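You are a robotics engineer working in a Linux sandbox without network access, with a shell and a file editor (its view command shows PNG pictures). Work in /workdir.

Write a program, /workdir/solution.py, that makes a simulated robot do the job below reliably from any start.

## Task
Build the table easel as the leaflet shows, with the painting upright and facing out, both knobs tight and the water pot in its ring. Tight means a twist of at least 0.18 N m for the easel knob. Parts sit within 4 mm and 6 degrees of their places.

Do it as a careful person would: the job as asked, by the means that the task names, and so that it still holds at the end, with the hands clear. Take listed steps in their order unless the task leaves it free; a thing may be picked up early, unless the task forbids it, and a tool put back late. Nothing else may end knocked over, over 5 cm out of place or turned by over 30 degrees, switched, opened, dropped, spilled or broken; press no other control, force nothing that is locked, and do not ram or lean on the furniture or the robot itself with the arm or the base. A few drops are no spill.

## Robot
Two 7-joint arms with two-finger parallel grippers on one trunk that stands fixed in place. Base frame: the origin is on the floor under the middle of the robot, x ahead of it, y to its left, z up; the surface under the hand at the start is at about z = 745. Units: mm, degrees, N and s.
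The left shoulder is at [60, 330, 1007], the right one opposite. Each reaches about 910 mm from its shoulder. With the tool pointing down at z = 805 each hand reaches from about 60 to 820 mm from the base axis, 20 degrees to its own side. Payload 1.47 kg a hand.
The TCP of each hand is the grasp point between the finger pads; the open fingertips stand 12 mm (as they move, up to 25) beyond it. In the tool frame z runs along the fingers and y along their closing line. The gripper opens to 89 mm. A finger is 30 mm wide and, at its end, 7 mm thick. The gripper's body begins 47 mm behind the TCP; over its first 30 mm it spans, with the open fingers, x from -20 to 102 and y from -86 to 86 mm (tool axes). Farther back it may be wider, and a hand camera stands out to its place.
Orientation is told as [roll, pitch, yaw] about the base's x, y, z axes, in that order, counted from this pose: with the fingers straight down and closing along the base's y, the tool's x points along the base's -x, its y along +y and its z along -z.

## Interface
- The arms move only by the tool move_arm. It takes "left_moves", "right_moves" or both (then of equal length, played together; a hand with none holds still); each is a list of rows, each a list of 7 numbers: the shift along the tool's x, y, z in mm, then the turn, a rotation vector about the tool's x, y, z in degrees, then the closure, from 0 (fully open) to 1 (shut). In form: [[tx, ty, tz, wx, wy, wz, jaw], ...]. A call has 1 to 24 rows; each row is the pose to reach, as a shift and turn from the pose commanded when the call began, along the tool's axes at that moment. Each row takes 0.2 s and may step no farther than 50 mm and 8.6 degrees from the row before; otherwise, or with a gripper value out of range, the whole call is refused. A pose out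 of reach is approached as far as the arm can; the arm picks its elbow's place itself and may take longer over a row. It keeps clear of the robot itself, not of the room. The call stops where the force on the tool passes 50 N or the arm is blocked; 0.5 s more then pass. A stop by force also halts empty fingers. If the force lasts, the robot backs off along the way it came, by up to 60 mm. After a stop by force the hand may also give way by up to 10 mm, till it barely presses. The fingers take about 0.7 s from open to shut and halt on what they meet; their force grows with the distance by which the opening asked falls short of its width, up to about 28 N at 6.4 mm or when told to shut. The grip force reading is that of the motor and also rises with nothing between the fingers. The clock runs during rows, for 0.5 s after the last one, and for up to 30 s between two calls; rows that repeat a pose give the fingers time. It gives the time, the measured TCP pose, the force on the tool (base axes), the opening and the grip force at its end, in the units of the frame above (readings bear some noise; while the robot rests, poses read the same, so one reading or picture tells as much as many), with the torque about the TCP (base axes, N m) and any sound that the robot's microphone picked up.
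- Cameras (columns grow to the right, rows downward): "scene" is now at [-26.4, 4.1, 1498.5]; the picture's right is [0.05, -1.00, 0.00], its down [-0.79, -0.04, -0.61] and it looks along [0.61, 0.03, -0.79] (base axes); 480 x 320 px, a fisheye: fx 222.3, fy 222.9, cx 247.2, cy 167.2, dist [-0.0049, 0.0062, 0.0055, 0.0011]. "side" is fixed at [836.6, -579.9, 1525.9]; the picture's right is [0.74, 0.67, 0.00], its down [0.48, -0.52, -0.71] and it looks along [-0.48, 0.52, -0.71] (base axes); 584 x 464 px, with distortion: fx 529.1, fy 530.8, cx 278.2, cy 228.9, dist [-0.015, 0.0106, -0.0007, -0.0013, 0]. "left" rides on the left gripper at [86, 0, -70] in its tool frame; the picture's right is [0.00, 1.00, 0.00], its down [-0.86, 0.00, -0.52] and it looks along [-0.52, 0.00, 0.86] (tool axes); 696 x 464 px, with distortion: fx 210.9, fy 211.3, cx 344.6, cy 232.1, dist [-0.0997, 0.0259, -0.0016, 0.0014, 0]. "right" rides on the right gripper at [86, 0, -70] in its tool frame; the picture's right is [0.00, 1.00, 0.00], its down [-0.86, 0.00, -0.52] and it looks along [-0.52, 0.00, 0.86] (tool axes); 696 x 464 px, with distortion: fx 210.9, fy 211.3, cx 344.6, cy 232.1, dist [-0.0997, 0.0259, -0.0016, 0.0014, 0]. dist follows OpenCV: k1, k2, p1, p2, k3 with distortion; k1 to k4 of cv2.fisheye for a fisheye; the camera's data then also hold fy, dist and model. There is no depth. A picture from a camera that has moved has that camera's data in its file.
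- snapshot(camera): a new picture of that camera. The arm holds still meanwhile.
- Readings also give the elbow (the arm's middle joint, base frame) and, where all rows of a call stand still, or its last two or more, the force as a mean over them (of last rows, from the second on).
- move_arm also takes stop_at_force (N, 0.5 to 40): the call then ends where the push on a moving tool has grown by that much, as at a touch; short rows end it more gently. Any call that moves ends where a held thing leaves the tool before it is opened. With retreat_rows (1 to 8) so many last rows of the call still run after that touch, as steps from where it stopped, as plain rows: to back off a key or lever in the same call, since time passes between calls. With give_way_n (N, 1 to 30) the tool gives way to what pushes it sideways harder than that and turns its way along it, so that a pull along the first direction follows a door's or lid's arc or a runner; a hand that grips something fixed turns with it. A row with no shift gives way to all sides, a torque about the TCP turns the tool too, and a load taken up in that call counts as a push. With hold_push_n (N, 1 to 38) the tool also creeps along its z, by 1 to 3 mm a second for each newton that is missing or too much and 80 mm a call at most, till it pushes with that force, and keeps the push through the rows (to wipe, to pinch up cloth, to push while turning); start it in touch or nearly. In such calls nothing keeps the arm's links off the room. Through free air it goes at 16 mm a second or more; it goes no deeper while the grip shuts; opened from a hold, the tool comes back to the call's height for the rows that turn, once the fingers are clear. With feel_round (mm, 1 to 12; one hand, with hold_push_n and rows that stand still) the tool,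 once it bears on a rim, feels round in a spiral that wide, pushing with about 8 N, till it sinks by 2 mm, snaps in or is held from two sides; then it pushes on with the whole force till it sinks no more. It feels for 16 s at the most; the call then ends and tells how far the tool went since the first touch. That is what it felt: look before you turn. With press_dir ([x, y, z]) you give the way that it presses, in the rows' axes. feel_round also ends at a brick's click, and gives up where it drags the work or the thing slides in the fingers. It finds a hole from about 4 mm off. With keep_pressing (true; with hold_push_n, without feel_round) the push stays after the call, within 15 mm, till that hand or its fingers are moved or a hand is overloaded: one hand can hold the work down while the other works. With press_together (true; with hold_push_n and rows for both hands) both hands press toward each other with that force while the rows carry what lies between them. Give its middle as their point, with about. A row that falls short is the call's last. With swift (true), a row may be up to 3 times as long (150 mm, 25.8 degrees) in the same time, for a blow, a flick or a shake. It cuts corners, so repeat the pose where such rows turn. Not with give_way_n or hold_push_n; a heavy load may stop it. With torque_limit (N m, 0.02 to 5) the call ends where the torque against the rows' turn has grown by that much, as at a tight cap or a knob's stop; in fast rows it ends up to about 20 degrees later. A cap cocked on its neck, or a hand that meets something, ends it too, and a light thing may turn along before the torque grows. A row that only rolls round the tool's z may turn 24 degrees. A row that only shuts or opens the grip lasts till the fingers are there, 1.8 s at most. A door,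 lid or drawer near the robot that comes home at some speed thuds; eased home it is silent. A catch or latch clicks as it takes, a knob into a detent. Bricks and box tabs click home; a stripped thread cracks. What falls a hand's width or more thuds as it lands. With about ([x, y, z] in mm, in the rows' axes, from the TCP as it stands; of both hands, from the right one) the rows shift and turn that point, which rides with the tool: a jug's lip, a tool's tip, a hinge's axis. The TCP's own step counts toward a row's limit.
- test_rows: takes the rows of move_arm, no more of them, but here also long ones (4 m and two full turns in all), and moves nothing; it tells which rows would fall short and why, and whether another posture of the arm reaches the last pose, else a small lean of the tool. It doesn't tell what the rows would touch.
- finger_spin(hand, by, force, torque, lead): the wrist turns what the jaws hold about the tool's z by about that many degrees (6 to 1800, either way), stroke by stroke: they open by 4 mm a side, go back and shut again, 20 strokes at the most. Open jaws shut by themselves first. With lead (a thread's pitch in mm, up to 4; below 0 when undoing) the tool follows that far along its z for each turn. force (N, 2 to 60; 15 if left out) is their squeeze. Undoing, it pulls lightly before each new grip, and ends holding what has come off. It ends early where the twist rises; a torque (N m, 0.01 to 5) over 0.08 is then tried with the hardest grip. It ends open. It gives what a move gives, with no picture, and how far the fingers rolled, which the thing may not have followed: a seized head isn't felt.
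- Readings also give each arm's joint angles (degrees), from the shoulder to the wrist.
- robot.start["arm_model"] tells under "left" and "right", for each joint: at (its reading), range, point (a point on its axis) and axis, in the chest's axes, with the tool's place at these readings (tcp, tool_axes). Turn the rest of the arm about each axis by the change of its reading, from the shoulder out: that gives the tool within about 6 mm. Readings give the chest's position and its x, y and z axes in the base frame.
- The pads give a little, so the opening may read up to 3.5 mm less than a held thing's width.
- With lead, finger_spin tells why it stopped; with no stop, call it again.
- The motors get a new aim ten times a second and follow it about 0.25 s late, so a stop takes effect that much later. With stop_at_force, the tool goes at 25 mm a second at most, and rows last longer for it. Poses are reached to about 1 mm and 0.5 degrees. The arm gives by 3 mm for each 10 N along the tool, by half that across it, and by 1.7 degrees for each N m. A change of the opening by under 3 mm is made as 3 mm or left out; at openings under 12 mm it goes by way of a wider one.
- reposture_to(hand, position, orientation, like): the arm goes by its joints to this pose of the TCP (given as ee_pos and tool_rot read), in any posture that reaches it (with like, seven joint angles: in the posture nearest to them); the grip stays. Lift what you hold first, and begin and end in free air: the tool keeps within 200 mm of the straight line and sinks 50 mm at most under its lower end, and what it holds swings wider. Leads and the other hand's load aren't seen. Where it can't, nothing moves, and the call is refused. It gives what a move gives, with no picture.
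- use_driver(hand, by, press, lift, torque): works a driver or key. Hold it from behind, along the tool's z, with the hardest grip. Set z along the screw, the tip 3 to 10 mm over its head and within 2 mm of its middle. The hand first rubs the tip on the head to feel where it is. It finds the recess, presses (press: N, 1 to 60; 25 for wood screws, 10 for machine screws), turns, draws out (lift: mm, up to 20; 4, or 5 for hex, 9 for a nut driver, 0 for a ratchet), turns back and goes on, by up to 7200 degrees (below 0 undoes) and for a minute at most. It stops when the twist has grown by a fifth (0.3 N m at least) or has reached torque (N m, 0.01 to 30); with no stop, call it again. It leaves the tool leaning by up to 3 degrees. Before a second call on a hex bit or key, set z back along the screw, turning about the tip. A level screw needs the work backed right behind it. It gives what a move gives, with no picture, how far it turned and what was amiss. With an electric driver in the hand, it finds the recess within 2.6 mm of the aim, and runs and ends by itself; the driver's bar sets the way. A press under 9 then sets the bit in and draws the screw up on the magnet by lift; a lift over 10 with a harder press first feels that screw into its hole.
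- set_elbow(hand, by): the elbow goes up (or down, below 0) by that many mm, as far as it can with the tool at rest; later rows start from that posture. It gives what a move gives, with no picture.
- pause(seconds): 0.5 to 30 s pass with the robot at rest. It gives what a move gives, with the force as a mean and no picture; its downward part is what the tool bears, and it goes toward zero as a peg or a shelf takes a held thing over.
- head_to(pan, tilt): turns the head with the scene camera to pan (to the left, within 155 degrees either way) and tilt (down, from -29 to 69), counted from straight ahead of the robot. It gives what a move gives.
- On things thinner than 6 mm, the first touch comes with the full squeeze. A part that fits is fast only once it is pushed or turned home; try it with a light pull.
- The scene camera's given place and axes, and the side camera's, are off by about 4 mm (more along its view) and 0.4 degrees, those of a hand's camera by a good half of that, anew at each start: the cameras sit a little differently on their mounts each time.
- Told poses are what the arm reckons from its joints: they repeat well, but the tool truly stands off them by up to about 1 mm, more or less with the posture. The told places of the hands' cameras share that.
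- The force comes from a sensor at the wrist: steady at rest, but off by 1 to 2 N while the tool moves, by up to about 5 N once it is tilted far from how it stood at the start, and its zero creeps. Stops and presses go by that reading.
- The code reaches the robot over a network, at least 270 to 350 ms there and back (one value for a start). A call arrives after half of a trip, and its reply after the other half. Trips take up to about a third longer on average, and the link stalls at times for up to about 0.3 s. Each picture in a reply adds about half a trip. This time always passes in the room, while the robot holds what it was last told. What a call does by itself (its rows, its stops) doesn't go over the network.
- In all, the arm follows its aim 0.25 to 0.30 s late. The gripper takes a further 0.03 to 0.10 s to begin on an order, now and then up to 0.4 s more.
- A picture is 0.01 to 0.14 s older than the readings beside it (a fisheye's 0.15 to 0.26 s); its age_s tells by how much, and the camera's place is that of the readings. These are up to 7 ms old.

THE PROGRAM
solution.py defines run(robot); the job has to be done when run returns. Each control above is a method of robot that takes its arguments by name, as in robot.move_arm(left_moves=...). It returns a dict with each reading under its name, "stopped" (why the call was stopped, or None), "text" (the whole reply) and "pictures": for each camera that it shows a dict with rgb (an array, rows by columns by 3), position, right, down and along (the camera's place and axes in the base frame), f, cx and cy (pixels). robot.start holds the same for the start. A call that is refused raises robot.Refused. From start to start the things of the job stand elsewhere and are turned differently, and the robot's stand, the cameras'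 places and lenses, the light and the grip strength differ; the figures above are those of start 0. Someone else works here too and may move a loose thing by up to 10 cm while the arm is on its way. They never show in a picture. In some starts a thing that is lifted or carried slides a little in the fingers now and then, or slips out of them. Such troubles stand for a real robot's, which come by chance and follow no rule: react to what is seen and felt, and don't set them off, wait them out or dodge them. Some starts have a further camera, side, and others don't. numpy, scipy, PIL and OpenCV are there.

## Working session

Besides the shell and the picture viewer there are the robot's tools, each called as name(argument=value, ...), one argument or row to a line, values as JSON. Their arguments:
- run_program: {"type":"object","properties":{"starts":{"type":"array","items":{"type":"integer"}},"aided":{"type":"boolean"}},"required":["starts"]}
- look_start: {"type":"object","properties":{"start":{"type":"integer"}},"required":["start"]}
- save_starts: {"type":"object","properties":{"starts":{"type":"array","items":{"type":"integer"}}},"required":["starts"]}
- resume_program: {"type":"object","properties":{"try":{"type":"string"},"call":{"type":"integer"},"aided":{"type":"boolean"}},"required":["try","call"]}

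Start 0 reads:
t: 0.0
left_ee_pos: [372.6, 120.5, 1088.9]
left_tool_rot: [0.0, 0.0, 0.0]
left_wrist_force: [0.0, 0.0, 0.0]
left_moment: [0.0, 0.0, 0.0]
left_width: 88.7
left_grip_force: 0.0
left_joint angles: [40.2, -19.8, -5.2, 116.7, -1.8, 82.9, -144.4]
left_elbow: [25.0, 366.0, 1300.2]
right_ee_pos: [476.2, -330.5, 1037.2]
right_tool_rot: [0.4, 0.0, -0.2]
right_wrist_force: [0.0, 0.0, 0.0]
right_moment: [0.0, 0.0, 0.0]
right_width: 88.7
right_grip_force: 0.2
right_joint angles: [67.5, -25.4, -56.6, 117.5, -21.1, 77.9, -161.5]
right_elbow: [63.0, -439.0, 1284.0]
chest position: [-0.1, 0.0, 1006.8]
chest axes: [[1.0, 0.0004, 0.0], [-0.0004, 1.0, 0.0], [0.0, 0.0, 1.0]]
head pan, tilt: [3.1, 52.1]
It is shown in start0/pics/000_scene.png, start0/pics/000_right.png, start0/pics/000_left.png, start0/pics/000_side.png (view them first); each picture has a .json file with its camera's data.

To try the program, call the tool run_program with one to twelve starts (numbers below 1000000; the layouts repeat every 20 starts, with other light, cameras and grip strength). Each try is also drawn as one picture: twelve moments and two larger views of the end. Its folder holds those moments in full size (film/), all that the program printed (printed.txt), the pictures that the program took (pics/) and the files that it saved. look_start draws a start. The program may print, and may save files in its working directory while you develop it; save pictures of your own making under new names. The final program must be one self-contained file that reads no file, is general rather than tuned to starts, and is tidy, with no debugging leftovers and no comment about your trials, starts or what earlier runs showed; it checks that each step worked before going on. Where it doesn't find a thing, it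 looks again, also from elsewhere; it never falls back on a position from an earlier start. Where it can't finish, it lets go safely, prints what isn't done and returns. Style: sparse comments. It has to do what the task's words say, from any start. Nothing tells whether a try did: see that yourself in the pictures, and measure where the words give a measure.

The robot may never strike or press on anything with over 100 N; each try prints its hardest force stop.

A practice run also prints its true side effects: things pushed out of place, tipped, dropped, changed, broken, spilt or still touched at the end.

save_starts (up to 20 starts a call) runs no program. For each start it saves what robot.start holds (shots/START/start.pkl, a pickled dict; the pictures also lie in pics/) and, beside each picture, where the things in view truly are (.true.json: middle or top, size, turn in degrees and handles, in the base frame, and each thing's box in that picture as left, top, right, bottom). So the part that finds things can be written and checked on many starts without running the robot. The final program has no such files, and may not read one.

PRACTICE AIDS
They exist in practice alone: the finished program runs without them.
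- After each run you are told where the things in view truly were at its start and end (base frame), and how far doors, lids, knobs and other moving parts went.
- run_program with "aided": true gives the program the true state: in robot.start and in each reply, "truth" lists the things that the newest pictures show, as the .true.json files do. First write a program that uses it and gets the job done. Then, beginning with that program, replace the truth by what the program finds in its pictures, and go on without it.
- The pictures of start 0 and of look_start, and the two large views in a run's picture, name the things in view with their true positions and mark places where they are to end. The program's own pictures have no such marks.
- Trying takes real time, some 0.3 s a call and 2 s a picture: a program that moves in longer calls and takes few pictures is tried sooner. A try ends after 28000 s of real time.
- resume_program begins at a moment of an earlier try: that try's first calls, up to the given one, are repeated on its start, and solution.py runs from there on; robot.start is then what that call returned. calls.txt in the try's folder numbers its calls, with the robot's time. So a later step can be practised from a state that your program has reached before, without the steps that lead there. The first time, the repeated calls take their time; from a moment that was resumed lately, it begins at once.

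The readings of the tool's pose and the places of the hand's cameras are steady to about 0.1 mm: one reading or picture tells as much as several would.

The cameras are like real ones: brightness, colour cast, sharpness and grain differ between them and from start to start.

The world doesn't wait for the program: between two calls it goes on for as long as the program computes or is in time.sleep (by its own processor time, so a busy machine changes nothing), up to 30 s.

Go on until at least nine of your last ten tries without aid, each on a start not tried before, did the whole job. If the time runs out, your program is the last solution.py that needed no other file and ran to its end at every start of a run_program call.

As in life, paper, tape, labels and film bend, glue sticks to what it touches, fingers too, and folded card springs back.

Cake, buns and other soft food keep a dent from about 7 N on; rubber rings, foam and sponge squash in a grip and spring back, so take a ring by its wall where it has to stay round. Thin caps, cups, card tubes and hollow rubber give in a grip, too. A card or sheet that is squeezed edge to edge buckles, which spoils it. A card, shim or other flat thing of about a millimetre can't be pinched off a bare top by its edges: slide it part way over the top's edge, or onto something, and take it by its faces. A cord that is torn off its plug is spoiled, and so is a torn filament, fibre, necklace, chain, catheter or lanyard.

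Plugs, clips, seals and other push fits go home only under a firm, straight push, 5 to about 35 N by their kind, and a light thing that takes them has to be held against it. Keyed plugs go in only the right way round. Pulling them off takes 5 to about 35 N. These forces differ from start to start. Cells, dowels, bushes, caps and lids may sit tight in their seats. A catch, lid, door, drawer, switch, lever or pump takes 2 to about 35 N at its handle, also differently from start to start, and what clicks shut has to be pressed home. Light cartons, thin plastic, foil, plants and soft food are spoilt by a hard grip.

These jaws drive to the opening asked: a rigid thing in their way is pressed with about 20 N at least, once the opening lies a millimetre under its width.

```bash
cd /workdir; ls -laR . | head -60; cat start0/pics/*.json; nproc; free -g; python3 -c "import cv2, scipy, numpy; print(cv2.__version__, scipy.__version__, numpy.__version__)"; python3 --version; pip list 2>/dev/null
```

```text
.:
total 16
drwxr-xr-x  4 agent agent 4096 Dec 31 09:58 .
drwxr-xr-x 22 root  root  4096 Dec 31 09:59 ..
drwxr-xr-x  2 agent agent 4096 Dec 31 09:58 pics
drwxr-xr-x  3 agent agent 4096 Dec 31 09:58 start0

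./pics:
total 8
drwxr-xr-x 2 agent agent 4096 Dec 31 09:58 .
drwxr-xr-x 4 agent agent 4096 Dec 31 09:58 ..

./start0:
total 12
drwxr-xr-x 3 agent agent 4096 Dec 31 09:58 .
drwxr-xr-x 4 agent agent 4096 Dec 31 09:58 ..
drwxr-xr-x 2 agent agent 4096 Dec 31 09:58 pics

./start0/pics:
total 1548
drwxr-xr-x 2 agent agent   4096 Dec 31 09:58 .
drwxr-xr-x 3 agent agent   4096 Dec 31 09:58 ..
-rw-r--r-- 1 agent agent    272 Jan  1  1970 000_left.json
-rw-r--r-- 1 agent agent 366697 Jan  1  1970 000_left.png
-rw-r--r-- 1 agent agent    272 Jan  1  1970 000_right.json
-rw-r--r-- 1 agent agent 509350 Jan  1  1970 000_right.png
-rw-r--r-- 1 agent agent    270 Jan  1  1970 000_scene.json
-rw-r--r-- 1 agent agent 228412 Jan  1  1970 000_scene.png
-rw-r--r-- 1 agent agent    275 Jan  1  1970 000_side.json
-rw-r--r-- 1 agent agent 447683 Jan  1  1970 000_side.png
{"position": [287.6, 120.3, 1159.7], "right": [0.0004, 1.0, 0.0004], "down": [0.8548, -0.0006, 0.5189], "along": [0.5189, 0.0001, -0.8548], "f": 210.9, "cx": 344.6, "cy": 232.1, "fy": 211.3, "dist": [-0.0997, 0.0259, -0.0016, 0.0014, 0], "model": "radial", "age_s": 0.106}{"position": [390.9, -330.1, 1106.4], "right": [0.0052, 1.0, 0.0074], "down": [0.8547, -0.0083, 0.5189], "along": [0.519, 0.0036, -0.8547], "f": 210.9, "cx": 344.6, "cy": 232.1, "fy": 211.3, "dist": [-0.0997, 0.0259, -0.0016, 0.0014, 0], "model": "radial", "age_s": 0.121}{"position": [-26.4, 4.1, 1498.5], "right": [0.0544, -0.9985, 0.0], "down": [-0.7876, -0.0429, -0.6147], "along": [0.6138, 0.0334, -0.7888], "f": 222.3, "cx": 247.2, "cy": 167.2, "fy": 222.9, "dist": [-0.0049, 0.0062, 0.0055, 0.0011], "model": "fisheye", "age_s": 0.198}{"position": [836.6, -579.9, 1525.9], "right": [0.7392, 0.6735, 0.0], "down": [0.4754, -0.5218, -0.7084], "along": [-0.4771, 0.5236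, -0.7058], "f": 529.1, "cx": 278.2, "cy": 228.9, "fy": 530.8, "dist": [-0.015, 0.0106, -0.0007, -0.0013, 0], "model": "radial", "age_s": 0.105}2
               total        used        free      shared  buff/cache   available
Mem:               3           0           3           0           0           3
Swap:              0           0           0
4.12.0 1.16.1 2.3.5
Python 3.13.15
```

View /workdir/start0/pics/000_scene.png

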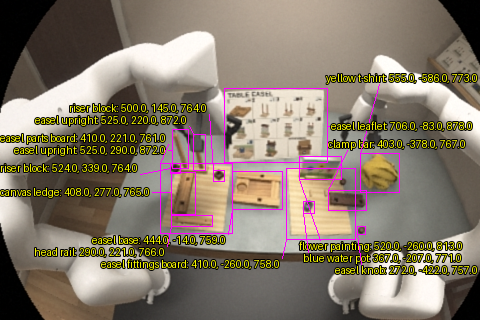

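View /workdir/start0/pics/000_right.png

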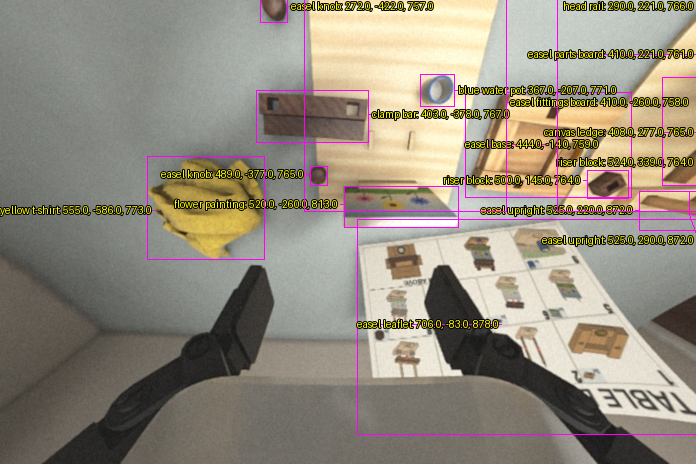

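View /workdir/start0/pics/000_left.png

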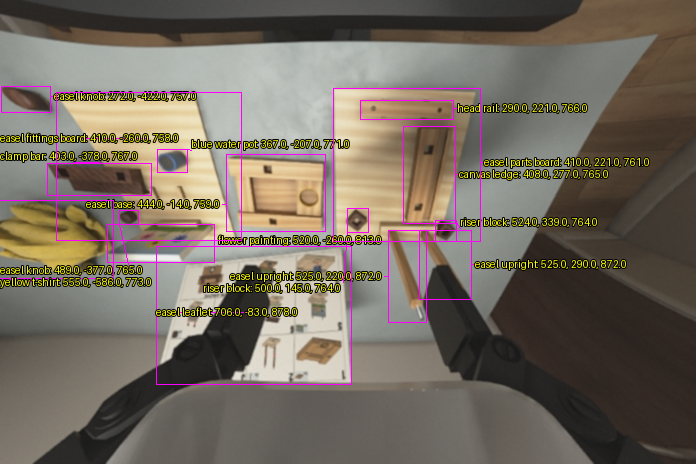

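View /workdir/start0/pics/000_side.png

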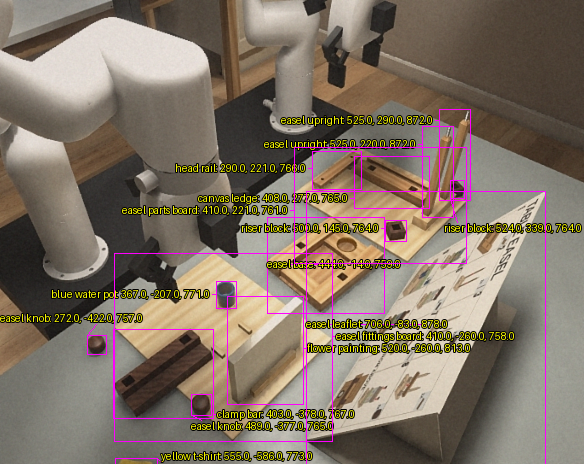

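save_starts(
  starts=[0,1,2,3,4,5,6,7,8,9,10,11,12,13,14,15,16,17,18,19],
)

```text
shots/0: start.pkl, pics/000_scene.true.json, pics/000_right.true.json, pics/000_left.true.json, pics/000_side.true.json
shots/1: start.pkl, pics/000_scene.true.json, pics/000_right.true.json, pics/000_left.true.json, pics/000_side.true.json
shots/2: start.pkl, pics/000_scene.true.json, pics/000_right.true.json, pics/000_left.true.json, pics/000_side.true.json
shots/3: start.pkl, pics/000_scene.true.json, pics/000_right.true.json, pics/000_left.true.json, pics/000_side.true.json
shots/4: start.pkl, pics/000_scene.true.json, pics/000_right.true.json, pics/000_left.true.json, pics/000_side.true.json
shots/5: start.pkl, pics/000_scene.true.json, pics/000_right.true.json, pics/000_left.true.json, pics/000_side.true.json
shots/6: start.pkl, pics/000_scene.true.json, pics/000_right.true.json, pics/000_left.true.json, pics/000_side.true.json
shots/7: start.pkl, pics/000_scene.true.json, pics/000_right.true.json, pics/000_left.true.json, pics/000_side.true.json
shots/8: start.pkl, pics/000_scene.true.json, pics/000_right.true.json, pics/000_left.true.json, pics/000_side.true.json
shots/9: start.pkl, pics/000_scene.true.json, pics/000_right.true.json, pics/000_left.true.json, pics/000_side.true.json
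shots/10: start.pkl, pics/000_scene.true.json, pics/000_right.true.json, pics/000_left.true.json, pics/000_side.true.json
shots/11: start.pkl, pics/000_scene.true.json, pics/000_right.true.json, pics/000_left.true.json, pics/000_side.true.json
shots/12: start.pkl, pics/000_scene.true.json, pics/000_right.true.json, pics/000_left.true.json, pics/000_side.true.json
shots/13: start.pkl, pics/000_scene.true.json, pics/000_right.true.json, pics/000_left.true.json, pics/000_side.true.json
shots/14: start.pkl, pics/000_scene.true.json, pics/000_right.true.json, pics/000_left.true.json, pics/000_side.true.json
shots/15: start.pkl, pics/000_scene.true.json, pics/000_right.true.json, pics/000_left.true.json, pics/000_side.true.json
shots/16: start.pkl, pics/000_scene.true.json, pics/000_right.true.json, pics/000_left.true.json, pics/000_side.true.json
shots/17: start.pkl, pics/000_scene.true.json, pics/000_right.true.json, pics/000_left.true.json, pics/000_side.true.json
shots/18: start.pkl, pics/000_scene.true.json, pics/000_right.true.json, pics/000_left.true.json, pics/000_side.true.json
shots/19: start.pkl, pics/000_scene.true.json, pics/000_right.true.json, pics/000_left.true.json, pics/000_side.true.json
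```

```bash
cd /workdir; ls -la shots/0 shots/0/pics; cat shots/0/pics/000_scene.true.json; python3 -c "
import pickle
d=pickle.load(open('shots/0/start.pkl','rb'))
for k,v in d.items():
    if k=='pictures':
        for c,p in v.items(): print(c,{a:(b if a!='rgb' else b.shape) for a,b in p.items()})
    else: print(k,':',v)
"
```

```text
shots/0:
total 3156
drwxr-xr-x  3 agent agent    4096 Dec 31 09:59 .
drwxr-xr-x 22 agent agent    4096 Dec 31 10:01 ..
drwxr-xr-x  2 agent agent    4096 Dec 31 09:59 pics
-rw-r--r--  1 agent agent 3216862 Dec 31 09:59 start.pkl

shots/0/pics:
total 1532
drwxr-xr-x 2 agent agent   4096 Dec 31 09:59 .
drwxr-xr-x 3 agent agent   4096 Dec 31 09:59 ..
-rw-r--r-- 1 agent agent    272 Jan  1  1970 000_left.json
-rw-r--r-- 1 agent agent 353109 Jan  1  1970 000_left.png
-rw-r--r-- 1 agent agent   2995 Jan  1  1970 000_left.true.json
-rw-r--r-- 1 agent agent    272 Jan  1  1970 000_right.json
-rw-r--r-- 1 agent agent 511962 Jan  1  1970 000_right.png
-rw-r--r-- 1 agent agent   2996 Jan  1  1970 000_right.true.json
-rw-r--r-- 1 agent agent    270 Jan  1  1970 000_scene.json
-rw-r--r-- 1 agent agent 209835 Jan  1  1970 000_scene.png
-rw-r--r-- 1 agent agent   2973 Jan  1  1970 000_scene.true.json
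-rw-r--r-- 1 agent agent    275 Jan  1  1970 000_side.json
-rw-r--r-- 1 agent agent 443355 Jan  1  1970 000_side.png
-rw-r--r-- 1 agent agent   3002 Jan  1  1970 000_side.true.json
{"time_s": 0.0, "things": [{"name": "easel base", "centre": [444.0, -14.0, 759.0], "size": [142.0, 178.0, 28.0], "yaw": 176.0, "tilt": 0, "foot_top_z": [745.0, 773.0], "box": [232, 171, 282, 209]}, {"name": "easel upright", "centre": [525.0, 290.0, 872.0], "size": [15.0, 15.0, 238.0], "yaw": -90.0, "tilt": 0, "foot_top_z": [753.0, 991.0], "box": [172, 129, 188, 168]}, {"name": "riser block", "centre": [524.0, 339.0, 764.0], "size": [32.0, 32.0, 22.0], "yaw": -116.0, "tilt": 0, "foot_top_z": [753.0, 775.0], "box": [170, 163, 180, 173]}, {"name": "easel upright", "centre": [525.0, 220.0, 872.0], "size": [15.0, 15.0, 238.0], "yaw": -90.0, "tilt": 0, "foot_top_z": [753.0, 991.0], "box": [193, 134, 205, 170]}, {"name": "riser block", "centre": [500.0, 145.0, 764.0], "size": [32.0, 32.0, 22.0], "yaw": -39.0, "tilt": 0, "foot_top_z": [753.0, 775.0], "box": [213, 170, 224, 181]}, {"name": "canvas ledge", "centre": [408.0, 277.0, 765.0], "size": [180.0, 56.0, 24.0], "yaw": -180.0, "tilt": 0, "foot_top_z": [753.0, 777.0], "box": [171, 172, 195, 214]}, {"name": "flower painting", "centre": [520.0, -260.0, 813.0], "size": [150.0, 15.0, 120.0], "yaw": -90.0, "tilt": 0, "foot_top_z": [753.0, 873.0], "box": [299, 156, 341, 179]}, {"name": "clamp bar", "centre": [403.0, -378.0, 767.0], "size": [150.0, 53.0, 35.0], "yaw": 86.0, "tilt": 8, "foot_top_z": [746.0, 788.0], "box": [328, 190, 366, 210]}, {"name": "head rail", "centre": [290.0, 221.0, 766.0], "size": [150.0, 24.0, 10.0], "yaw": -90.0, "tilt": 0, "foot_top_z": [761.0, 771.0], "box": [171, 215, 212, 226]}, {"name": "blue water pot", "centre": [367.0, -207.0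, 771.0], "size": [34.0, 34.0, 36.0], "yaw": 101.0, "tilt": 0, "foot_top_z": [753.0, 789.0], "box": [303, 201, 314, 213]}, {"name": "easel knob", "centre": [489.0, -377.0, 765.0], "size": [28.0, 28.0, 25.0], "yaw": -10.0, "tilt": 0, "foot_top_z": [753.0, 778.0]}, {"name": "easel knob", "centre": [272.0, -422.0, 757.0], "size": [28.0, 28.0, 25.0], "yaw": -166.0, "tilt": 0, "foot_top_z": [745.0, 770.0], "box": [357, 226, 365, 234]}, {"name": "easel fittings board", "centre": [410.0, -260.0, 758.0], "size": [240.0, 300.0, 26.0], "yaw": -90.0, "tilt": 0, "foot_top_z": [745.0, 771.0], "box": [286, 168, 355, 239]}, {"name": "easel parts board", "centre": [410.0, 221.0, 761.0], "size": [240.0, 300.0, 32.0], "yaw": -90.0, "tilt": 0, "foot_top_z": [745.0, 777.0], "box": [160, 163, 232, 233]}, {"name": "yellow t-shirt", "centre": [555.0, -586.0, 773.0], "corners": [[464.0, -508.0, 758.0], [540.0, -696.0, 756.0], [672.0, -634.0, 753.0], [560.0, -486.0, 783.0]], "top_z": 818.0, "own_corners": [[492.0, -568.0, 747.0], [521.0, -655.0, 747.0], [551.0, -682.0, 746.0], [511.0, -504.0, 746.0]], "lies_open": 0.2, "neck": [655.0, -607.0, 747.0], "box": [360, 153, 399, 192]}, {"name": "easel leaflet", "centre": [706.0, -83.0, 878.0], "size": [420.0, 193.0, 265.0], "yaw": -82.0, "tilt": 0, "foot_top_z": [745.0, 1010.0], "box": [224, 88, 327, 162]}]}stopped : None
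text : t: 0.0
left_ee_pos: [372.6, 120.5, 1088.9]
left_tool_rot: [0.0, 0.0, 0.0]
left_wrist_force: [0.0, 0.0, 0.0]
left_moment: [0.0, 0.0, 0.0]
left_width: 88.7
left_grip_force: 0.0
left_joint angles: [40.2, -19.8, -5.2, 116.7, -1.8, 82.9, -144.4]
left_elbow: [25.0, 366.0, 1300.2]
right_ee_pos: [476.2, -330.5, 1037.2]
right_tool_rot: [0.4, 0.0, -0.2]
right_wrist_force: [0.0, 0.0, 0.0]
right_moment: [0.0, 0.0, 0.0]
right_width: 88.7
right_grip_force: 0.2
right_joint angles: [67.5, -25.4, -56.6, 117.5, -21.1, 77.9, -161.5]
right_elbow: [63.0, -439.0, 1284.0]
chest position: [-0.1, 0.0, 1006.8]
chest axes: [[1.0, 0.0004, 0.0], [-0.0004, 1.0, 0.0], [0.0, 0.0, 1.0]]
head pan, tilt: [3.1, 52.1]
t : 0.0
left_ee_pos : [372.6, 120.5, 1088.9]
left_tool_rot : [0.0, 0.0, 0.0]
left_wrist_force : [0.0, 0.0, 0.0]
left_moment : [0.0, 0.0, 0.0]
left_width : 88.7
left_grip_force : 0.0
left_joint angles : [40.2, -19.8, -5.2, 116.7, -1.8, 82.9, -144.4]
left_elbow : [25.0, 366.0, 1300.2]
right_ee_pos : [476.2, -330.5, 1037.2]
right_tool_rot : [0.4, 0.0, -0.2]
right_wrist_force : [0.0, 0.0, 0.0]
right_moment : [0.0, 0.0, 0.0]
right_width : 88.7
right_grip_force : 0.2
right_joint angles : [67.5, -25.4, -56.6, 117.5, -21.1, 77.9, -161.5]
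right_elbow : [63.0, -439.0, 1284.0]
chest position : [-0.1, 0.0, 1006.8]
chest axes : [[1.0, 0.0004, 0.0], [-0.0004, 1.0, 0.0], [0.0, 0.0, 1.0]]
head pan, tilt : [3.1, 52.1]
scene {'position': array([ -26.4,    4.1, 1498.5]), 'right': array([ 0.0544, -0.9985,  0.    ]), 'down': array([-0.7876, -0.0429, -0.6147]), 'along': array([ 0.6138,  0.0334, -0.7888]), 'f': 222.3, 'cx': 247.2, 'cy': 167.2, 'fy': 222.9, 'dist': array([-0.0049,  0.0062,  0.0055,  0.0011]), 'model': 'fisheye', 'age_s': 0.198, 'rgb': (320, 480, 3)}
right {'position': array([ 390.9, -330.1, 1106.4]), 'right': array([0.0052, 1.    , 0.0074]), 'down': array([ 0.8547, -0.0083,  0.5189]), 'along': array([ 0.519 ,  0.0036, -0.8547]), 'f': 210.9, 'cx': 344.6, 'cy': 232.1, 'fy': 211.3, 'dist': array([-0.0997,  0.0259, -0.0016,  0.0014,  0.    ]), 'model': 'radial', 'age_s': 0.121, 'rgb': (464, 696, 3)}
left {'position': array([ 287.6,  120.3, 1159.7]), 'right': array([4.e-04, 1.e+00, 4.e-04]), 'down': array([ 8.548e-01, -6.000e-04,  5.189e-01]), 'along': array([ 5.189e-01,  1.000e-04, -8.548e-01]), 'f': 210.9, 'cx': 344.6, 'cy': 232.1, 'fy': 211.3, 'dist': array([-0.0997,  0.0259, -0.0016,  0.0014,  0.    ]), 'model': 'radial', 'age_s': 0.106, 'rgb': (464, 696, 3)}
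side {'position': array([ 836.6, -579.9, 1525.9]), 'right': array([0.7392, 0.6735, 0.    ]), 'down': array([ 0.4754, -0.5218, -0.7084]), 'along': array([-0.4771,  0.5236, -0.7058]), 'f': 529.1, 'cx': 278.2, 'cy': 228.9, 'fy': 530.8, 'dist': array([-0.015 ,  0.0106, -0.0007, -0.0013,  0.    ]), 'model': 'radial', 'age_s': 0.105, 'rgb': (464, 584, 3)}
arm_model : {'left': {'at': [40.23, -19.76, -5.19, 116.7, -1.77, 82.92, -144.45], 'range': [[-175.0, 175.0], [-116.0, 118.0], [-175.0, 175.0], [-3.0, 181.0], [-175.0, 175.0], [-95.0, 178.0], [-175.0, 175.0]], 'point': [[60.0, 330.0, 0.0], [60.0, 330.0, 0.0], [-15.6, 394.0, 275.8], [25.0, 365.8, 293.4], [310.6, 164.5, 328.5], [310.6, 164.5, 328.5], [372.6, 120.3, 231.5]], 'axis': [[0.0, 0.0, -1.0], [0.6458, 0.7635, 0.0], [0.2581, -0.2183, -0.9411], [0.5782, 0.8153, -0.0306], [-0.8074, 0.5772, 0.1222], [0.5816, 0.8135, 0.0], [-0.0008, 0.0006, 1.0]], 'slides': [False, False, False, False, False, False, False], 'tcp': [372.7, 120.2, 81.7], 'tool_axes': [[-1.0, 0.0001, -0.0008], [0.0001, 1.0, -0.0006], [0.0008, -0.0006, -1.0]]}, 'right': {'at': [67.5, -25.39, -56.61, 117.45, -21.11, 77.89, -161.53], 'range': [[-175.0, 175.0], [-116.0, 118.0], [-175.0, 175.0], [-3.0, 181.0], [-175.0, 175.0], [-95.0, 178.0], [-175.0, 175.0]], 'point': [[60.0, -330.0, 0.0], [60.0, -330.0, 0.0], [11.9, -446.1, 264.7], [62.4, -438.7, 277.1], [403.7, -355.9, 276.7], [403.7, -355.9, 276.7], [475.9, -331.5, 179.9]], 'axis': [[0.0, 0.0, 1.0], [-0.9239, 0.3826, 0.0], [-0.164, -0.3961, 0.9034], [-0.2198, 0.9075, 0.358], [0.929, 0.3067, -0.2071], [-0.3123, 0.95, 0.006], [0.0007, 0.0066, -1.0]], 'slides': [False, False, False, False, False, False, False], 'tcp': [476.1, -330.5, 30.1], 'tool_axes': [[-1.0, 0.0047, -0.0007], [0.0047, 1.0, 0.0066], [0.0007, 0.0066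, -1.0]]}}
```

```bash
cd /workdir; cat > tr.py <<'E'
import json,glob,pickle
def truth(s):
    out={}
    for f in sorted(glob.glob(f'shots/{s}/pics/*.true.json')):
        for t in json.load(open(f))['things']:
            out[(t['name'],tuple(t['centre']) if 'centre' in t else str(t))]=t
    return list(out.values())
if __name__=='__main__':
  for s in range(20):
    d=pickle.load(open(f'shots/{s}/start.pkl','rb'))
    print('==',s,list(d['pictures']),d['left_ee_pos'],d['left_tool_rot'],d['right_ee_pos'],d['right_tool_rot'],d['chest position'],d['head pan, tilt'], [ (p['rgb'].shape,p['f']) for p in d['pictures'].values()])
    for t in sorted(truth(s),key=lambda t:t['name']):
        print('   ',t['name'],[int(x) for x in t.get('centre')],[int(x) for x in t.get('size',[])],t.get('yaw'),t.get('tilt'),t.get('foot_top_z'))
E
python3 tr.py | head -190
```

```text
== 0 ['scene', 'right', 'left', 'side'] [372.6, 120.5, 1088.9] [0.0, 0.0, 0.0] [476.2, -330.5, 1037.2] [0.4, 0.0, -0.2] [-0.1, 0.0, 1006.8] [3.1, 52.1] [((320, 480, 3), 222.3), ((464, 696, 3), 210.9), ((464, 696, 3), 210.9), ((464, 584, 3), 529.1)]
    blue water pot [367, -207, 771] [34, 34, 36] 101.0 0 [753.0, 789.0]
    canvas ledge [408, 277, 765] [180, 56, 24] -180.0 0 [753.0, 777.0]
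    clamp bar [403, -378, 767] [150, 53, 35] 86.0 8 [746.0, 788.0]
    easel base [444, -14, 759] [142, 178, 28] 176.0 0 [745.0, 773.0]
    easel fittings board [410, -260, 758] [240, 300, 26] -90.0 0 [745.0, 771.0]
    easel knob [489, -377, 765] [28, 28, 25] -10.0 0 [753.0, 778.0]
    easel knob [272, -422, 757] [28, 28, 25] -166.0 0 [745.0, 770.0]
    easel leaflet [706, -83, 878] [420, 193, 265] -82.0 0 [745.0, 1010.0]
    easel parts board [410, 221, 761] [240, 300, 32] -90.0 0 [745.0, 777.0]
    easel upright [525, 290, 872] [15, 15, 238] -90.0 0 [753.0, 991.0]
    easel upright [525, 220, 872] [15, 15, 238] -90.0 0 [753.0, 991.0]
    flower painting [520, -260, 813] [150, 15, 120] -90.0 0 [753.0, 873.0]
    head rail [290, 221, 766] [150, 24, 10] -90.0 0 [761.0, 771.0]
    riser block [524, 339, 764] [32, 32, 22] -116.0 0 [753.0, 775.0]
    riser block [500, 145, 764] [32, 32, 22] -39.0 0 [753.0, 775.0]
    yellow t-shirt [555, -586, 773] [] None None None
== 1 ['scene', 'right', 'left', 'side'] [380.7, 92.5, 1069.6] [0.0, 0.0, 0.0] [412.0, -210.6, 1030.7] [0.0, 0.0, 0.0] [-0.0, 0.0, 1007.0] [8.5, 61.9] [((320, 480, 3), 222.3), ((464, 696, 3), 210.9), ((464, 696, 3), 210.9), ((464, 584, 3), 636.7)]
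    blue water pot [322, -217, 771] [34, 34, 36] 143.0 0 [753.0, 789.0]
    canvas ledge [398, 332, 765] [180, 56, 24] -82.0 0 [753.0, 777.0]
    clamp bar [402, -261, 773] [150, 53, 35] -91.0 0 [756.0, 791.0]
    easel base [447, -33, 759] [142, 178, 28] -98.0 0 [745.0, 773.0]
    easel fittings board [382, -261, 758] [240, 300, 26] -91.0 0 [745.0, 771.0]
    easel knob [272, -421, 757] [28, 28, 25] 152.0 0 [745.0, 770.0]
    easel knob [331, -416, 757] [28, 28, 25] -159.0 0 [745.0, 770.0]
    easel leaflet [752, 45, 878] [420, 193, 265] -94.0 0 [745.0, 1010.0]
    easel parts board [392, 218, 761] [240, 300, 32] -91.0 0 [745.0, 777.0]
    easel upright [508, 286, 872] [15, 15, 238] -91.0 0 [753.0, 991.0]
    easel upright [507, 216, 872] [15, 15, 238] -91.0 0 [753.0, 991.0]
    flower painting [492, -262, 813] [150, 15, 120] -91.0 0 [753.0, 873.0]
    head rail [272, 220, 766] [150, 24, 10] -91.0 0 [761.0, 771.0]
    riser block [493, 381, 756] [32, 32, 22] -97.0 0 [745.0, 767.0]
    riser block [319, 151, 764] [32, 32, 22] 123.0 0 [753.0, 775.0]
== 2 ['scene', 'right', 'left', 'side'] [443.4, 131.1, 1039.9] [0.0, 0.1, 0.0] [331.5, -207.4, 1132.3] [0.0, 0.1, 0.1] [0.1, -0.2, 1006.9] [6.3, 59.5] [((320, 480, 3), 222.3), ((464, 696, 3), 210.9), ((464, 696, 3), 210.9), ((464, 584, 3), 572.7)]
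    blue water pot [322, -204, 771] [34, 34, 36] 132.0 0 [753.0, 789.0]
    canvas ledge [422, 220, 765] [180, 56, 24] -90.0 0 [753.0, 777.0]
    clamp bar [425, -333, 767] [150, 53, 35] -90.0 8 [746.0, 788.0]
    easel base [456, -10, 759] [142, 178, 28] 82.0 0 [745.0, 773.0]
    easel fittings board [460, -260, 758] [240, 300, 26] -90.0 0 [745.0, 771.0]
    easel knob [489, -417, 757] [28, 28, 25] 159.0 0 [745.0, 770.0]
    easel knob [329, -427, 757] [28, 28, 25] 77.0 180 [745.0, 770.0]
    easel leaflet [798, -7, 878] [420, 193, 265] -72.0 0 [745.0, 1010.0]
    easel parts board [460, 220, 761] [240, 300, 32] -90.0 0 [745.0, 777.0]
    easel upright [575, 290, 872] [15, 15, 238] -90.0 0 [753.0, 991.0]
    easel upright [575, 220, 872] [15, 15, 238] -90.0 0 [753.0, 991.0]
    flower painting [570, -260, 813] [150, 15, 120] -90.0 0 [753.0, 873.0]
    head rail [340, 220, 766] [150, 24, 10] -90.0 0 [761.0, 771.0]
    riser block [482, 300, 764] [32, 32, 22] 89.0 0 [753.0, 775.0]
    riser block [485, 209, 764] [32, 32, 22] 16.0 0 [753.0, 775.0]
== 3 ['scene', 'right', 'left', 'side'] [443.9, 130.4, 1032.8] [0.0, 0.1, 0.0] [367.9, -134.8, 1111.6] [0.0, -0.1, 0.0] [0.2, 0.1, 1007.0] [17.0, 50.3] [((320, 480, 3), 222.3), ((464, 696, 3), 210.9), ((464, 696, 3), 210.9), ((464, 584, 3), 636.7)]
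    blue water pot [459, -199, 771] [34, 34, 36] -96.0 0 [753.0, 789.0]
    canvas ledge [463, 278, 765] [180, 56, 24] -95.0 0 [753.0, 777.0]
    clamp bar [537, -206, 773] [150, 53, 35] -90.0 0 [756.0, 791.0]
    easel base [531, 23, 759] [142, 178, 28] -99.0 0 [745.0, 773.0]
    easel fittings board [516, -206, 758] [240, 300, 26] -90.0 0 [745.0, 771.0]
    easel knob [704, -255, 757] [28, 28, 25] 155.0 180 [745.0, 770.0]
    easel knob [387, -256, 765] [28, 28, 25] -109.0 0 [753.0, 778.0]
    easel leaflet [813, 38, 878] [420, 193, 265] -86.0 0 [745.0, 1010.0]
    easel parts board [501, 275, 761] [240, 300, 32] -95.0 0 [745.0, 777.0]
    easel upright [621, 335, 872] [15, 15, 238] -95.0 0 [753.0, 991.0]
    easel upright [616, 265, 872] [15, 15, 238] -95.0 0 [753.0, 991.0]
    flower painting [626, -205, 813] [150, 15, 120] -90.0 0 [753.0, 873.0]
    head rail [381, 285, 766] [150, 24, 10] -95.0 0 [761.0, 771.0]
    riser block [505, 410, 761] [32, 32, 22] 23.0 14 [745.0, 777.0]
    riser block [571, 262, 764] [32, 32, 22] -163.0 0 [753.0, 775.0]
== 4 ['scene', 'right', 'left', 'side'] [418.5, 198.4, 1063.8] [-0.1, -0.1, 0.1] [338.7, -196.3, 1118.9] [0.0, 0.0, 0.0] [0.0, 0.1, 1007.1] [-1.1, 51.8] [((320, 480, 3), 222.3), ((464, 696, 3), 210.9), ((464, 696, 3), 210.9), ((464, 584, 3), 440.4)]
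    blue water pot [496, -190, 771] [34, 34, 36] 93.0 0 [753.0, 789.0]
    canvas ledge [467, 293, 765] [180, 56, 24] -88.0 0 [753.0, 777.0]
    clamp bar [559, -253, 773] [150, 53, 35] -89.0 0 [756.0, 791.0]
    easel base [446, 12, 759] [142, 178, 28] -105.0 0 [745.0, 773.0]
    easel fittings board [538, -253, 758] [240, 300, 26] -89.0 0 [745.0, 771.0]
    easel knob [408, -272, 765] [28, 28, 25] 137.0 0 [753.0, 778.0]
    easel knob [345, -312, 757] [28, 28, 25] -103.0 0 [745.0, 770.0]
    easel parts board [505, 294, 761] [240, 300, 32] -88.0 0 [745.0, 777.0]
    easel upright [618, 368, 872] [15, 15, 238] -88.0 0 [753.0, 991.0]
    easel upright [620, 298, 872] [15, 15, 238] -88.0 0 [753.0, 991.0]
    flower painting [648, -252, 813] [150, 15, 120] -89.0 0 [753.0, 873.0]
    head rail [385, 290, 766] [150, 24, 10] -88.0 0 [761.0, 771.0]
    riser block [534, 327, 764] [32, 32, 22] 97.0 0 [753.0, 775.0]
    riser block [614, 249, 764] [32, 32, 22] 82.0 0 [753.0, 775.0]
== 5 ['scene', 'right', 'left', 'side'] [383.0, 81.9, 1084.5] [0.0, 0.0, 0.1] [406.2, -221.0, 1075.6] [0.1, 0.0, 0.0] [-0.0, 0.1, 1006.9] [-2.1, 46.5] [((320, 480, 3), 222.3), ((464, 696, 3), 210.9), ((464, 696, 3), 210.9), ((464, 584, 3), 468.6)]
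    blue water pot [475, -261, 771] [34, 34, 36] 101.0 0 [753.0, 789.0]
    canvas ledge [472, 170, 765] [180, 56, 24] -90.0 0 [753.0, 777.0]
    clamp bar [540, -305, 773] [150, 53, 35] -90.0 0 [756.0, 791.0]
    easel base [526, -74, 759] [142, 178, 28] -96.0 0 [745.0, 773.0]
    easel fittings board [519, -306, 758] [240, 300, 26] -90.0 0 [745.0, 771.0]
    easel knob [336, -373, 757] [28, 28, 25] 178.0 0 [745.0, 770.0]
    easel knob [560, -456, 757] [28, 28, 25] -173.0 0 [745.0, 770.0]
    easel parts board [510, 170, 761] [240, 300, 32] -90.0 0 [745.0, 777.0]
    easel upright [625, 240, 872] [15, 15, 238] -90.0 0 [753.0, 991.0]
    easel upright [625, 170, 872] [15, 15, 238] -90.0 0 [753.0, 991.0]
    flower painting [629, -305, 813] [150, 15, 120] -90.0 0 [753.0, 873.0]
    head rail [390, 170, 766] [150, 24, 10] -90.0 0 [761.0, 771.0]
    riser block [599, 303, 761] [32, 32, 22] -80.0 17 [745.0, 777.0]
    riser block [555, 150, 764] [32, 32, 22] -90.0 0 [753.0, 775.0]
== 6 ['scene', 'right', 'left', 'side'] [364.4, 144.5, 1090.6] [0.0, 0.0, 0.1] [356.3, -162.8, 1113.5] [0.1, -0.1, 0.0] [-0.3, 0.1, 1007.0] [-14.3, 59.7] [((320, 480, 3), 222.3), ((464, 696, 3), 210.9), ((464, 696, 3), 210.9), ((464, 584, 3), 448.3)]
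    blue water pot [370, -228, 771] [34, 34, 36] 105.0 0 [753.0, 789.0]
    canvas ledge [411, 235, 765] [180, 56, 24] -93.0 0 [753.0, 777.0]
    clamp bar [471, -291, 773] [150, 53, 35] -89.0 0 [756.0, 791.0]
    easel base [464, 4, 759] [142, 178, 28] -88.0 0 [745.0, 773.0]
    easel fittings board [460, -260, 758] [240, 300, 26] -90.0 0 [745.0, 771.0]
    easel knob [297, -283, 759] [28, 28, 25] -88.0 8 [744.0, 773.0]
    easel knob [445, -402, 757] [28, 28, 25] -77.0 0 [745.0, 770.0]
    easel parts board [449, 233, 761] [240, 300, 32] -93.0 0 [745.0, 777.0]
    easel upright [567, 297, 872] [15, 15, 238] -93.0 0 [753.0, 991.0]
    easel upright [564, 227, 872] [15, 15, 238] -93.0 0 [753.0, 991.0]
    flower painting [570, -260, 813] [150, 15, 120] -90.0 0 [753.0, 873.0]
    head rail [329, 239, 766] [150, 24, 10] -93.0 0 [761.0, 771.0]
    riser block [550, 355, 762] [32, 32, 22] 85.0 23 [745.0, 778.0]
    riser block [541, 154, 764] [32, 32, 22] 118.0 0 [753.0, 775.0]
== 7 ['scene', 'right', 'left', 'side'] [380.0, 93.9, 1067.3] [0.0, 0.0, 0.1] [400.8, -232.9, 1065.4] [-0.1, 0.0, 0.0] [-0.2, 0.0, 1007.0] [-6.5, 49.8] [((320, 480, 3), 222.3), ((464, 696, 3), 210.9), ((464, 696, 3), 210.9), ((464, 584, 3), 515.5)]
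    blue water pot [448, -207, 771] [34, 34, 36] -148.0 0 [753.0, 789.0]
    canvas ledge [544, 295, 765] [180, 56, 24] -90.0 0 [753.0, 777.0]
    clamp bar [581, -260, 773] [150, 53, 35] -90.0 0 [756.0, 791.0]
    easel base [556, -26, 759] [142, 178, 28] -77.0 0 [745.0, 773.0]
    easel fittings board [560, -260, 758] [240, 300, 26] -90.0 0 [745.0, 771.0]
    easel knob [516, -321, 765] [28, 28, 25] -117.0 0 [753.0, 778.0]
    easel knob [494, -422, 757] [28, 28, 25] 52.0 0 [745.0, 770.0]
    easel parts board [560, 220, 761] [240, 300, 32] -90.0 0 [745.0, 777.0]
    easel upright [675, 290, 872] [15, 15, 238] -90.0 0 [753.0, 991.0]
    easel upright [675, 220, 872] [15, 15, 238] -90.0 0 [753.0, 991.0]
    flower painting [670, -260, 813] [150, 15, 120] -90.0 0 [753.0, 873.0]
    head rail [440, 220, 766] [150, 24, 10] -90.0 0 [761.0, 771.0]
    riser block [676, 386, 756] [32, 32, 22] 33.0 0 [745.0, 767.0]
    riser block [683, 162, 764] [32, 32, 22] 33.0 0 [753.0, 775.0]
== 8 ['scene', 'right', 'left', 'side'] [384.8, 73.8, 1065.1] [0.0, 0.0, 0.1] [395.9, -239.1, 1063.4] [0.0, 0.0, 0.1] [0.1, -0.0, 1007.1] [-10.6, 53.9] [((320, 480, 3), 222.3), ((464, 696, 3), 210.9), ((464, 696, 3), 210.9), ((464, 584, 3), 435.7)]
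    blue water pot [374, -256, 771] [34, 34, 36] -170.0 0 [753.0, 789.0]
    canvas ledge [419, 240, 765] [180, 56, 24] -82.0 0 [753.0, 777.0]
    clamp bar [481, -310, 773] [150, 53, 35] -90.0 0 [756.0, 791.0]
    easel base [399, -72, 759] [142, 178, 28] 103.0 0 [745.0, 773.0]
    easel fittings board [460, -310, 758] [240, 300, 26] -90.0 0 [745.0, 771.0]
    easel knob [291, -338, 757] [28, 28, 25] 11.0 0 [745.0, 770.0]
    easel knob [513, -459, 757] [28, 28, 25] 61.0 0 [745.0, 770.0]
    easel parts board [460, 170, 761] [240, 300, 32] -90.0 0 [745.0, 777.0]
    easel upright [575, 240, 872] [15, 15, 238] -90.0 0 [753.0, 991.0]
    easel upright [575, 170, 872] [15, 15, 238] -90.0 0 [753.0, 991.0]
    flower painting [570, -310, 813] [150, 15, 120] -90.0 0 [753.0, 873.0]
    head rail [340, 170, 766] [150, 24, 10] -90.0 0 [761.0, 771.0]
    riser block [565, 300, 761] [32, 32, 22] 76.0 18 [745.0, 778.0]
    riser block [388, 115, 764] [32, 32, 22] 99.0 0 [753.0, 775.0]
== 9 ['scene', 'right', 'left', 'side'] [396.1, 239.0, 1088.9] [0.0, 0.1, 0.1] [430.9, -168.7, 1074.5] [0.0, 0.0, 0.0] [-0.1, 0.0, 1007.2] [-1.8, 53.7] [((320, 480, 3), 222.3), ((464, 696, 3), 210.9), ((464, 696, 3), 210.9), ((464, 584, 3), 563.1)]
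    blue water pot [485, -92, 771] [34, 34, 36] 51.0 0 [753.0, 789.0]
    canvas ledge [423, 348, 765] [180, 56, 24] 87.0 0 [753.0, 777.0]
    clamp bar [508, -230, 772] [150, 53, 35] 92.0 2 [752.0, 792.0]
    easel base [483, 73, 759] [142, 178, 28] -95.0 0 [745.0, 773.0]
    easel fittings board [460, -160, 758] [240, 300, 26] -90.0 0 [745.0, 771.0]
    easel knob [392, -304, 757] [28, 28, 25] -106.0 0 [745.0, 770.0]
    easel knob [638, -281, 757] [28, 28, 25] -137.0 0 [745.0, 770.0]
    easel parts board [460, 320, 761] [240, 300, 32] -90.0 0 [745.0, 777.0]
    easel upright [575, 390, 872] [15, 15, 238] -90.0 0 [753.0, 991.0]
    easel upright [575, 320, 872] [15, 15, 238] -90.0 0 [753.0, 991.0]
    flower painting [570, -160, 813] [150, 15, 120] -90.0 0 [753.0, 873.0]
    head rail [340, 320, 766] [150, 24, 10] -90.0 0 [761.0, 771.0]
    riser block [488, 484, 756] [32, 32, 22] -107.0 0 [745.0, 767.0]
    riser block [513, 271, 764] [32, 32, 22] 8.0 0 [753.0, 775.0]
== 10 ['scene', 'right', 'left', 'side'] [401.7, 229.8, 1055.8] [0.0, -0.1, 0.0] [371.7, -123.9, 1120.5] [0.0, 0.1, 0.0] [0.1, -0.1, 1007.1] [1.3, 53.8] [((320, 480, 3), 222.3), ((464, 696, 3), 210.9), ((464, 696, 3), 210.9), ((464, 584, 3), 636.7)]
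    blue water pot [355, -137, 771] [34, 34, 36] 48.0 0 [753.0, 789.0]
    canvas ledge [374, 347, 765] [180, 56, 24] -94.0 0 [753.0, 777.0]
    clamp bar [431, -160, 773] [150, 53, 35] -90.0 0 [756.0, 791.0]
    easel base [428, 86, 759] [142, 178, 28] 119.0 0 [745.0, 773.0]
    easel fittings board [410, -160, 758] [240, 300, 26] -90.0 0 [745.0, 771.0]
    easel knob [377, -309, 757] [28, 28, 25] 68.0 0 [745.0, 770.0]
    easel knob [221, -243, 757] [28, 28, 25] -89.0 180 [745.0, 770.0]
    easel leaflet [736, 160, 878] [420, 193, 265] -86.0 0 [745.0, 1010.0]
    easel parts board [412, 344, 761] [240, 300, 32] -94.0 0 [745.0, 777.0]
    easel upright [532, 406, 872] [15, 15, 238] -94.0 0 [753.0, 991.0]
    easel upright [527, 336, 872] [15, 15, 238] -94.0 0 [753.0, 991.0]
    flower painting [520, -160, 813] [150, 15, 120] -90.0 0 [753.0, 873.0]
    head rail [292, 353, 766] [150, 24, 10] -94.0 0 [761.0, 771.0]
    riser block [465, 474, 760] [32, 32, 22] 83.0 17 [745.0, 776.0]
    riser block [512, 283, 764] [32, 32, 22] -7.0 0 [753.0, 775.0]
== 11 ['scene', 'right', 'left', 'side'] [399.5, 233.5, 1039.9] [0.1, 0.0, 0.0] [366.4, -139.1, 1125.3] [0.1, 0.0, 0.0] [-0.0, 0.1, 1007.0] [12.1, 44.3] [((320, 480, 3), 222.3), ((464, 696, 3), 210.9), ((464, 696, 3), 210.9), ((464, 584, 3), 457.2)]
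    blue water pot [408, -105, 771] [34, 34, 36] -95.0 0 [753.0, 789.0]
    canvas ledge [465, 470, 763] [180, 56, 24] 13.0 7 [745.0, 780.0]
    clamp bar [465, -213, 772] [150, 53, 35] 5.0 3 [753.0, 792.0]
    easel base [452, 68, 759] [142, 178, 28] -86.0 0 [745.0, 773.0]
    easel fittings board [460, -160, 758] [240, 300, 26] -90.0 0 [745.0, 771.0]
    easel knob [435, -316, 757] [28, 28, 25] -41.0 0 [745.0, 770.0]
    easel knob [609, -235, 765] [28, 28, 25] 127.0 0 [753.0, 778.0]
    easel leaflet [761, 169, 878] [420, 193, 265] -79.0 0 [745.0, 1010.0]
    easel parts board [458, 330, 761] [240, 300, 32] -89.0 0 [745.0, 777.0]
    easel upright [571, 403, 872] [15, 15, 238] -89.0 0 [753.0, 991.0]
    easel upright [573, 333, 872] [15, 15, 238] -89.0 0 [753.0, 991.0]
    flower painting [570, -160, 813] [150, 15, 120] -90.0 0 [753.0, 873.0]
    head rail [338, 327, 766] [150, 24, 10] -89.0 0 [761.0, 771.0]
    riser block [463, 385, 764] [32, 32, 22] 124.0 0 [753.0, 775.0]
    riser block [503, 311, 764] [32, 32, 22] -89.0 0 [753.0, 775.0]
== 12 ['scene', 'right', 'left', 'side'] [362.2, 149.4, 1132.7] [0.0, 0.0, 0.1] [430.7, -169.5, 1030.1] [0.0, 0.0, 0.0] [0.2, -0.1, 1006.9] [-18.1, 47.9] [((320, 480, 3), 222.3), ((464, 696, 3), 210.9), ((464, 696, 3), 210.9), ((464, 584, 3), 554.6)]
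    blue water pot [539, -155, 771] [34, 34, 36] 107.0 0 [753.0, 789.0]
    canvas ledge [472, 320, 765] [180, 56, 24] -90.0 0 [753.0, 777.0]Traceback (most recent call last):
  File "/workdir/tr.py", line 13, in <module>
    print('   ',t['name'],[int(x) for x in t.get('centre')],[int(x) for x in t.get('size',[])],t.get('yaw'),t.get('tilt'),t.get('foot_top_z'))
    ~~~~~^^^^^^^^^^^^^^^^^^^^^^^^^^^^^^^^^^^^^^^^^^^^^^^^^^^^^^^^^^^^^^^^^^^^^^^^^^^^^^^^^^^^^^^^^^^^^^^^^^^^^^^^^^^^^^^^^^^^^^^^^^^^^^^^^^^^^
BrokenPipeError: [Errno 32] Broken pipe
```

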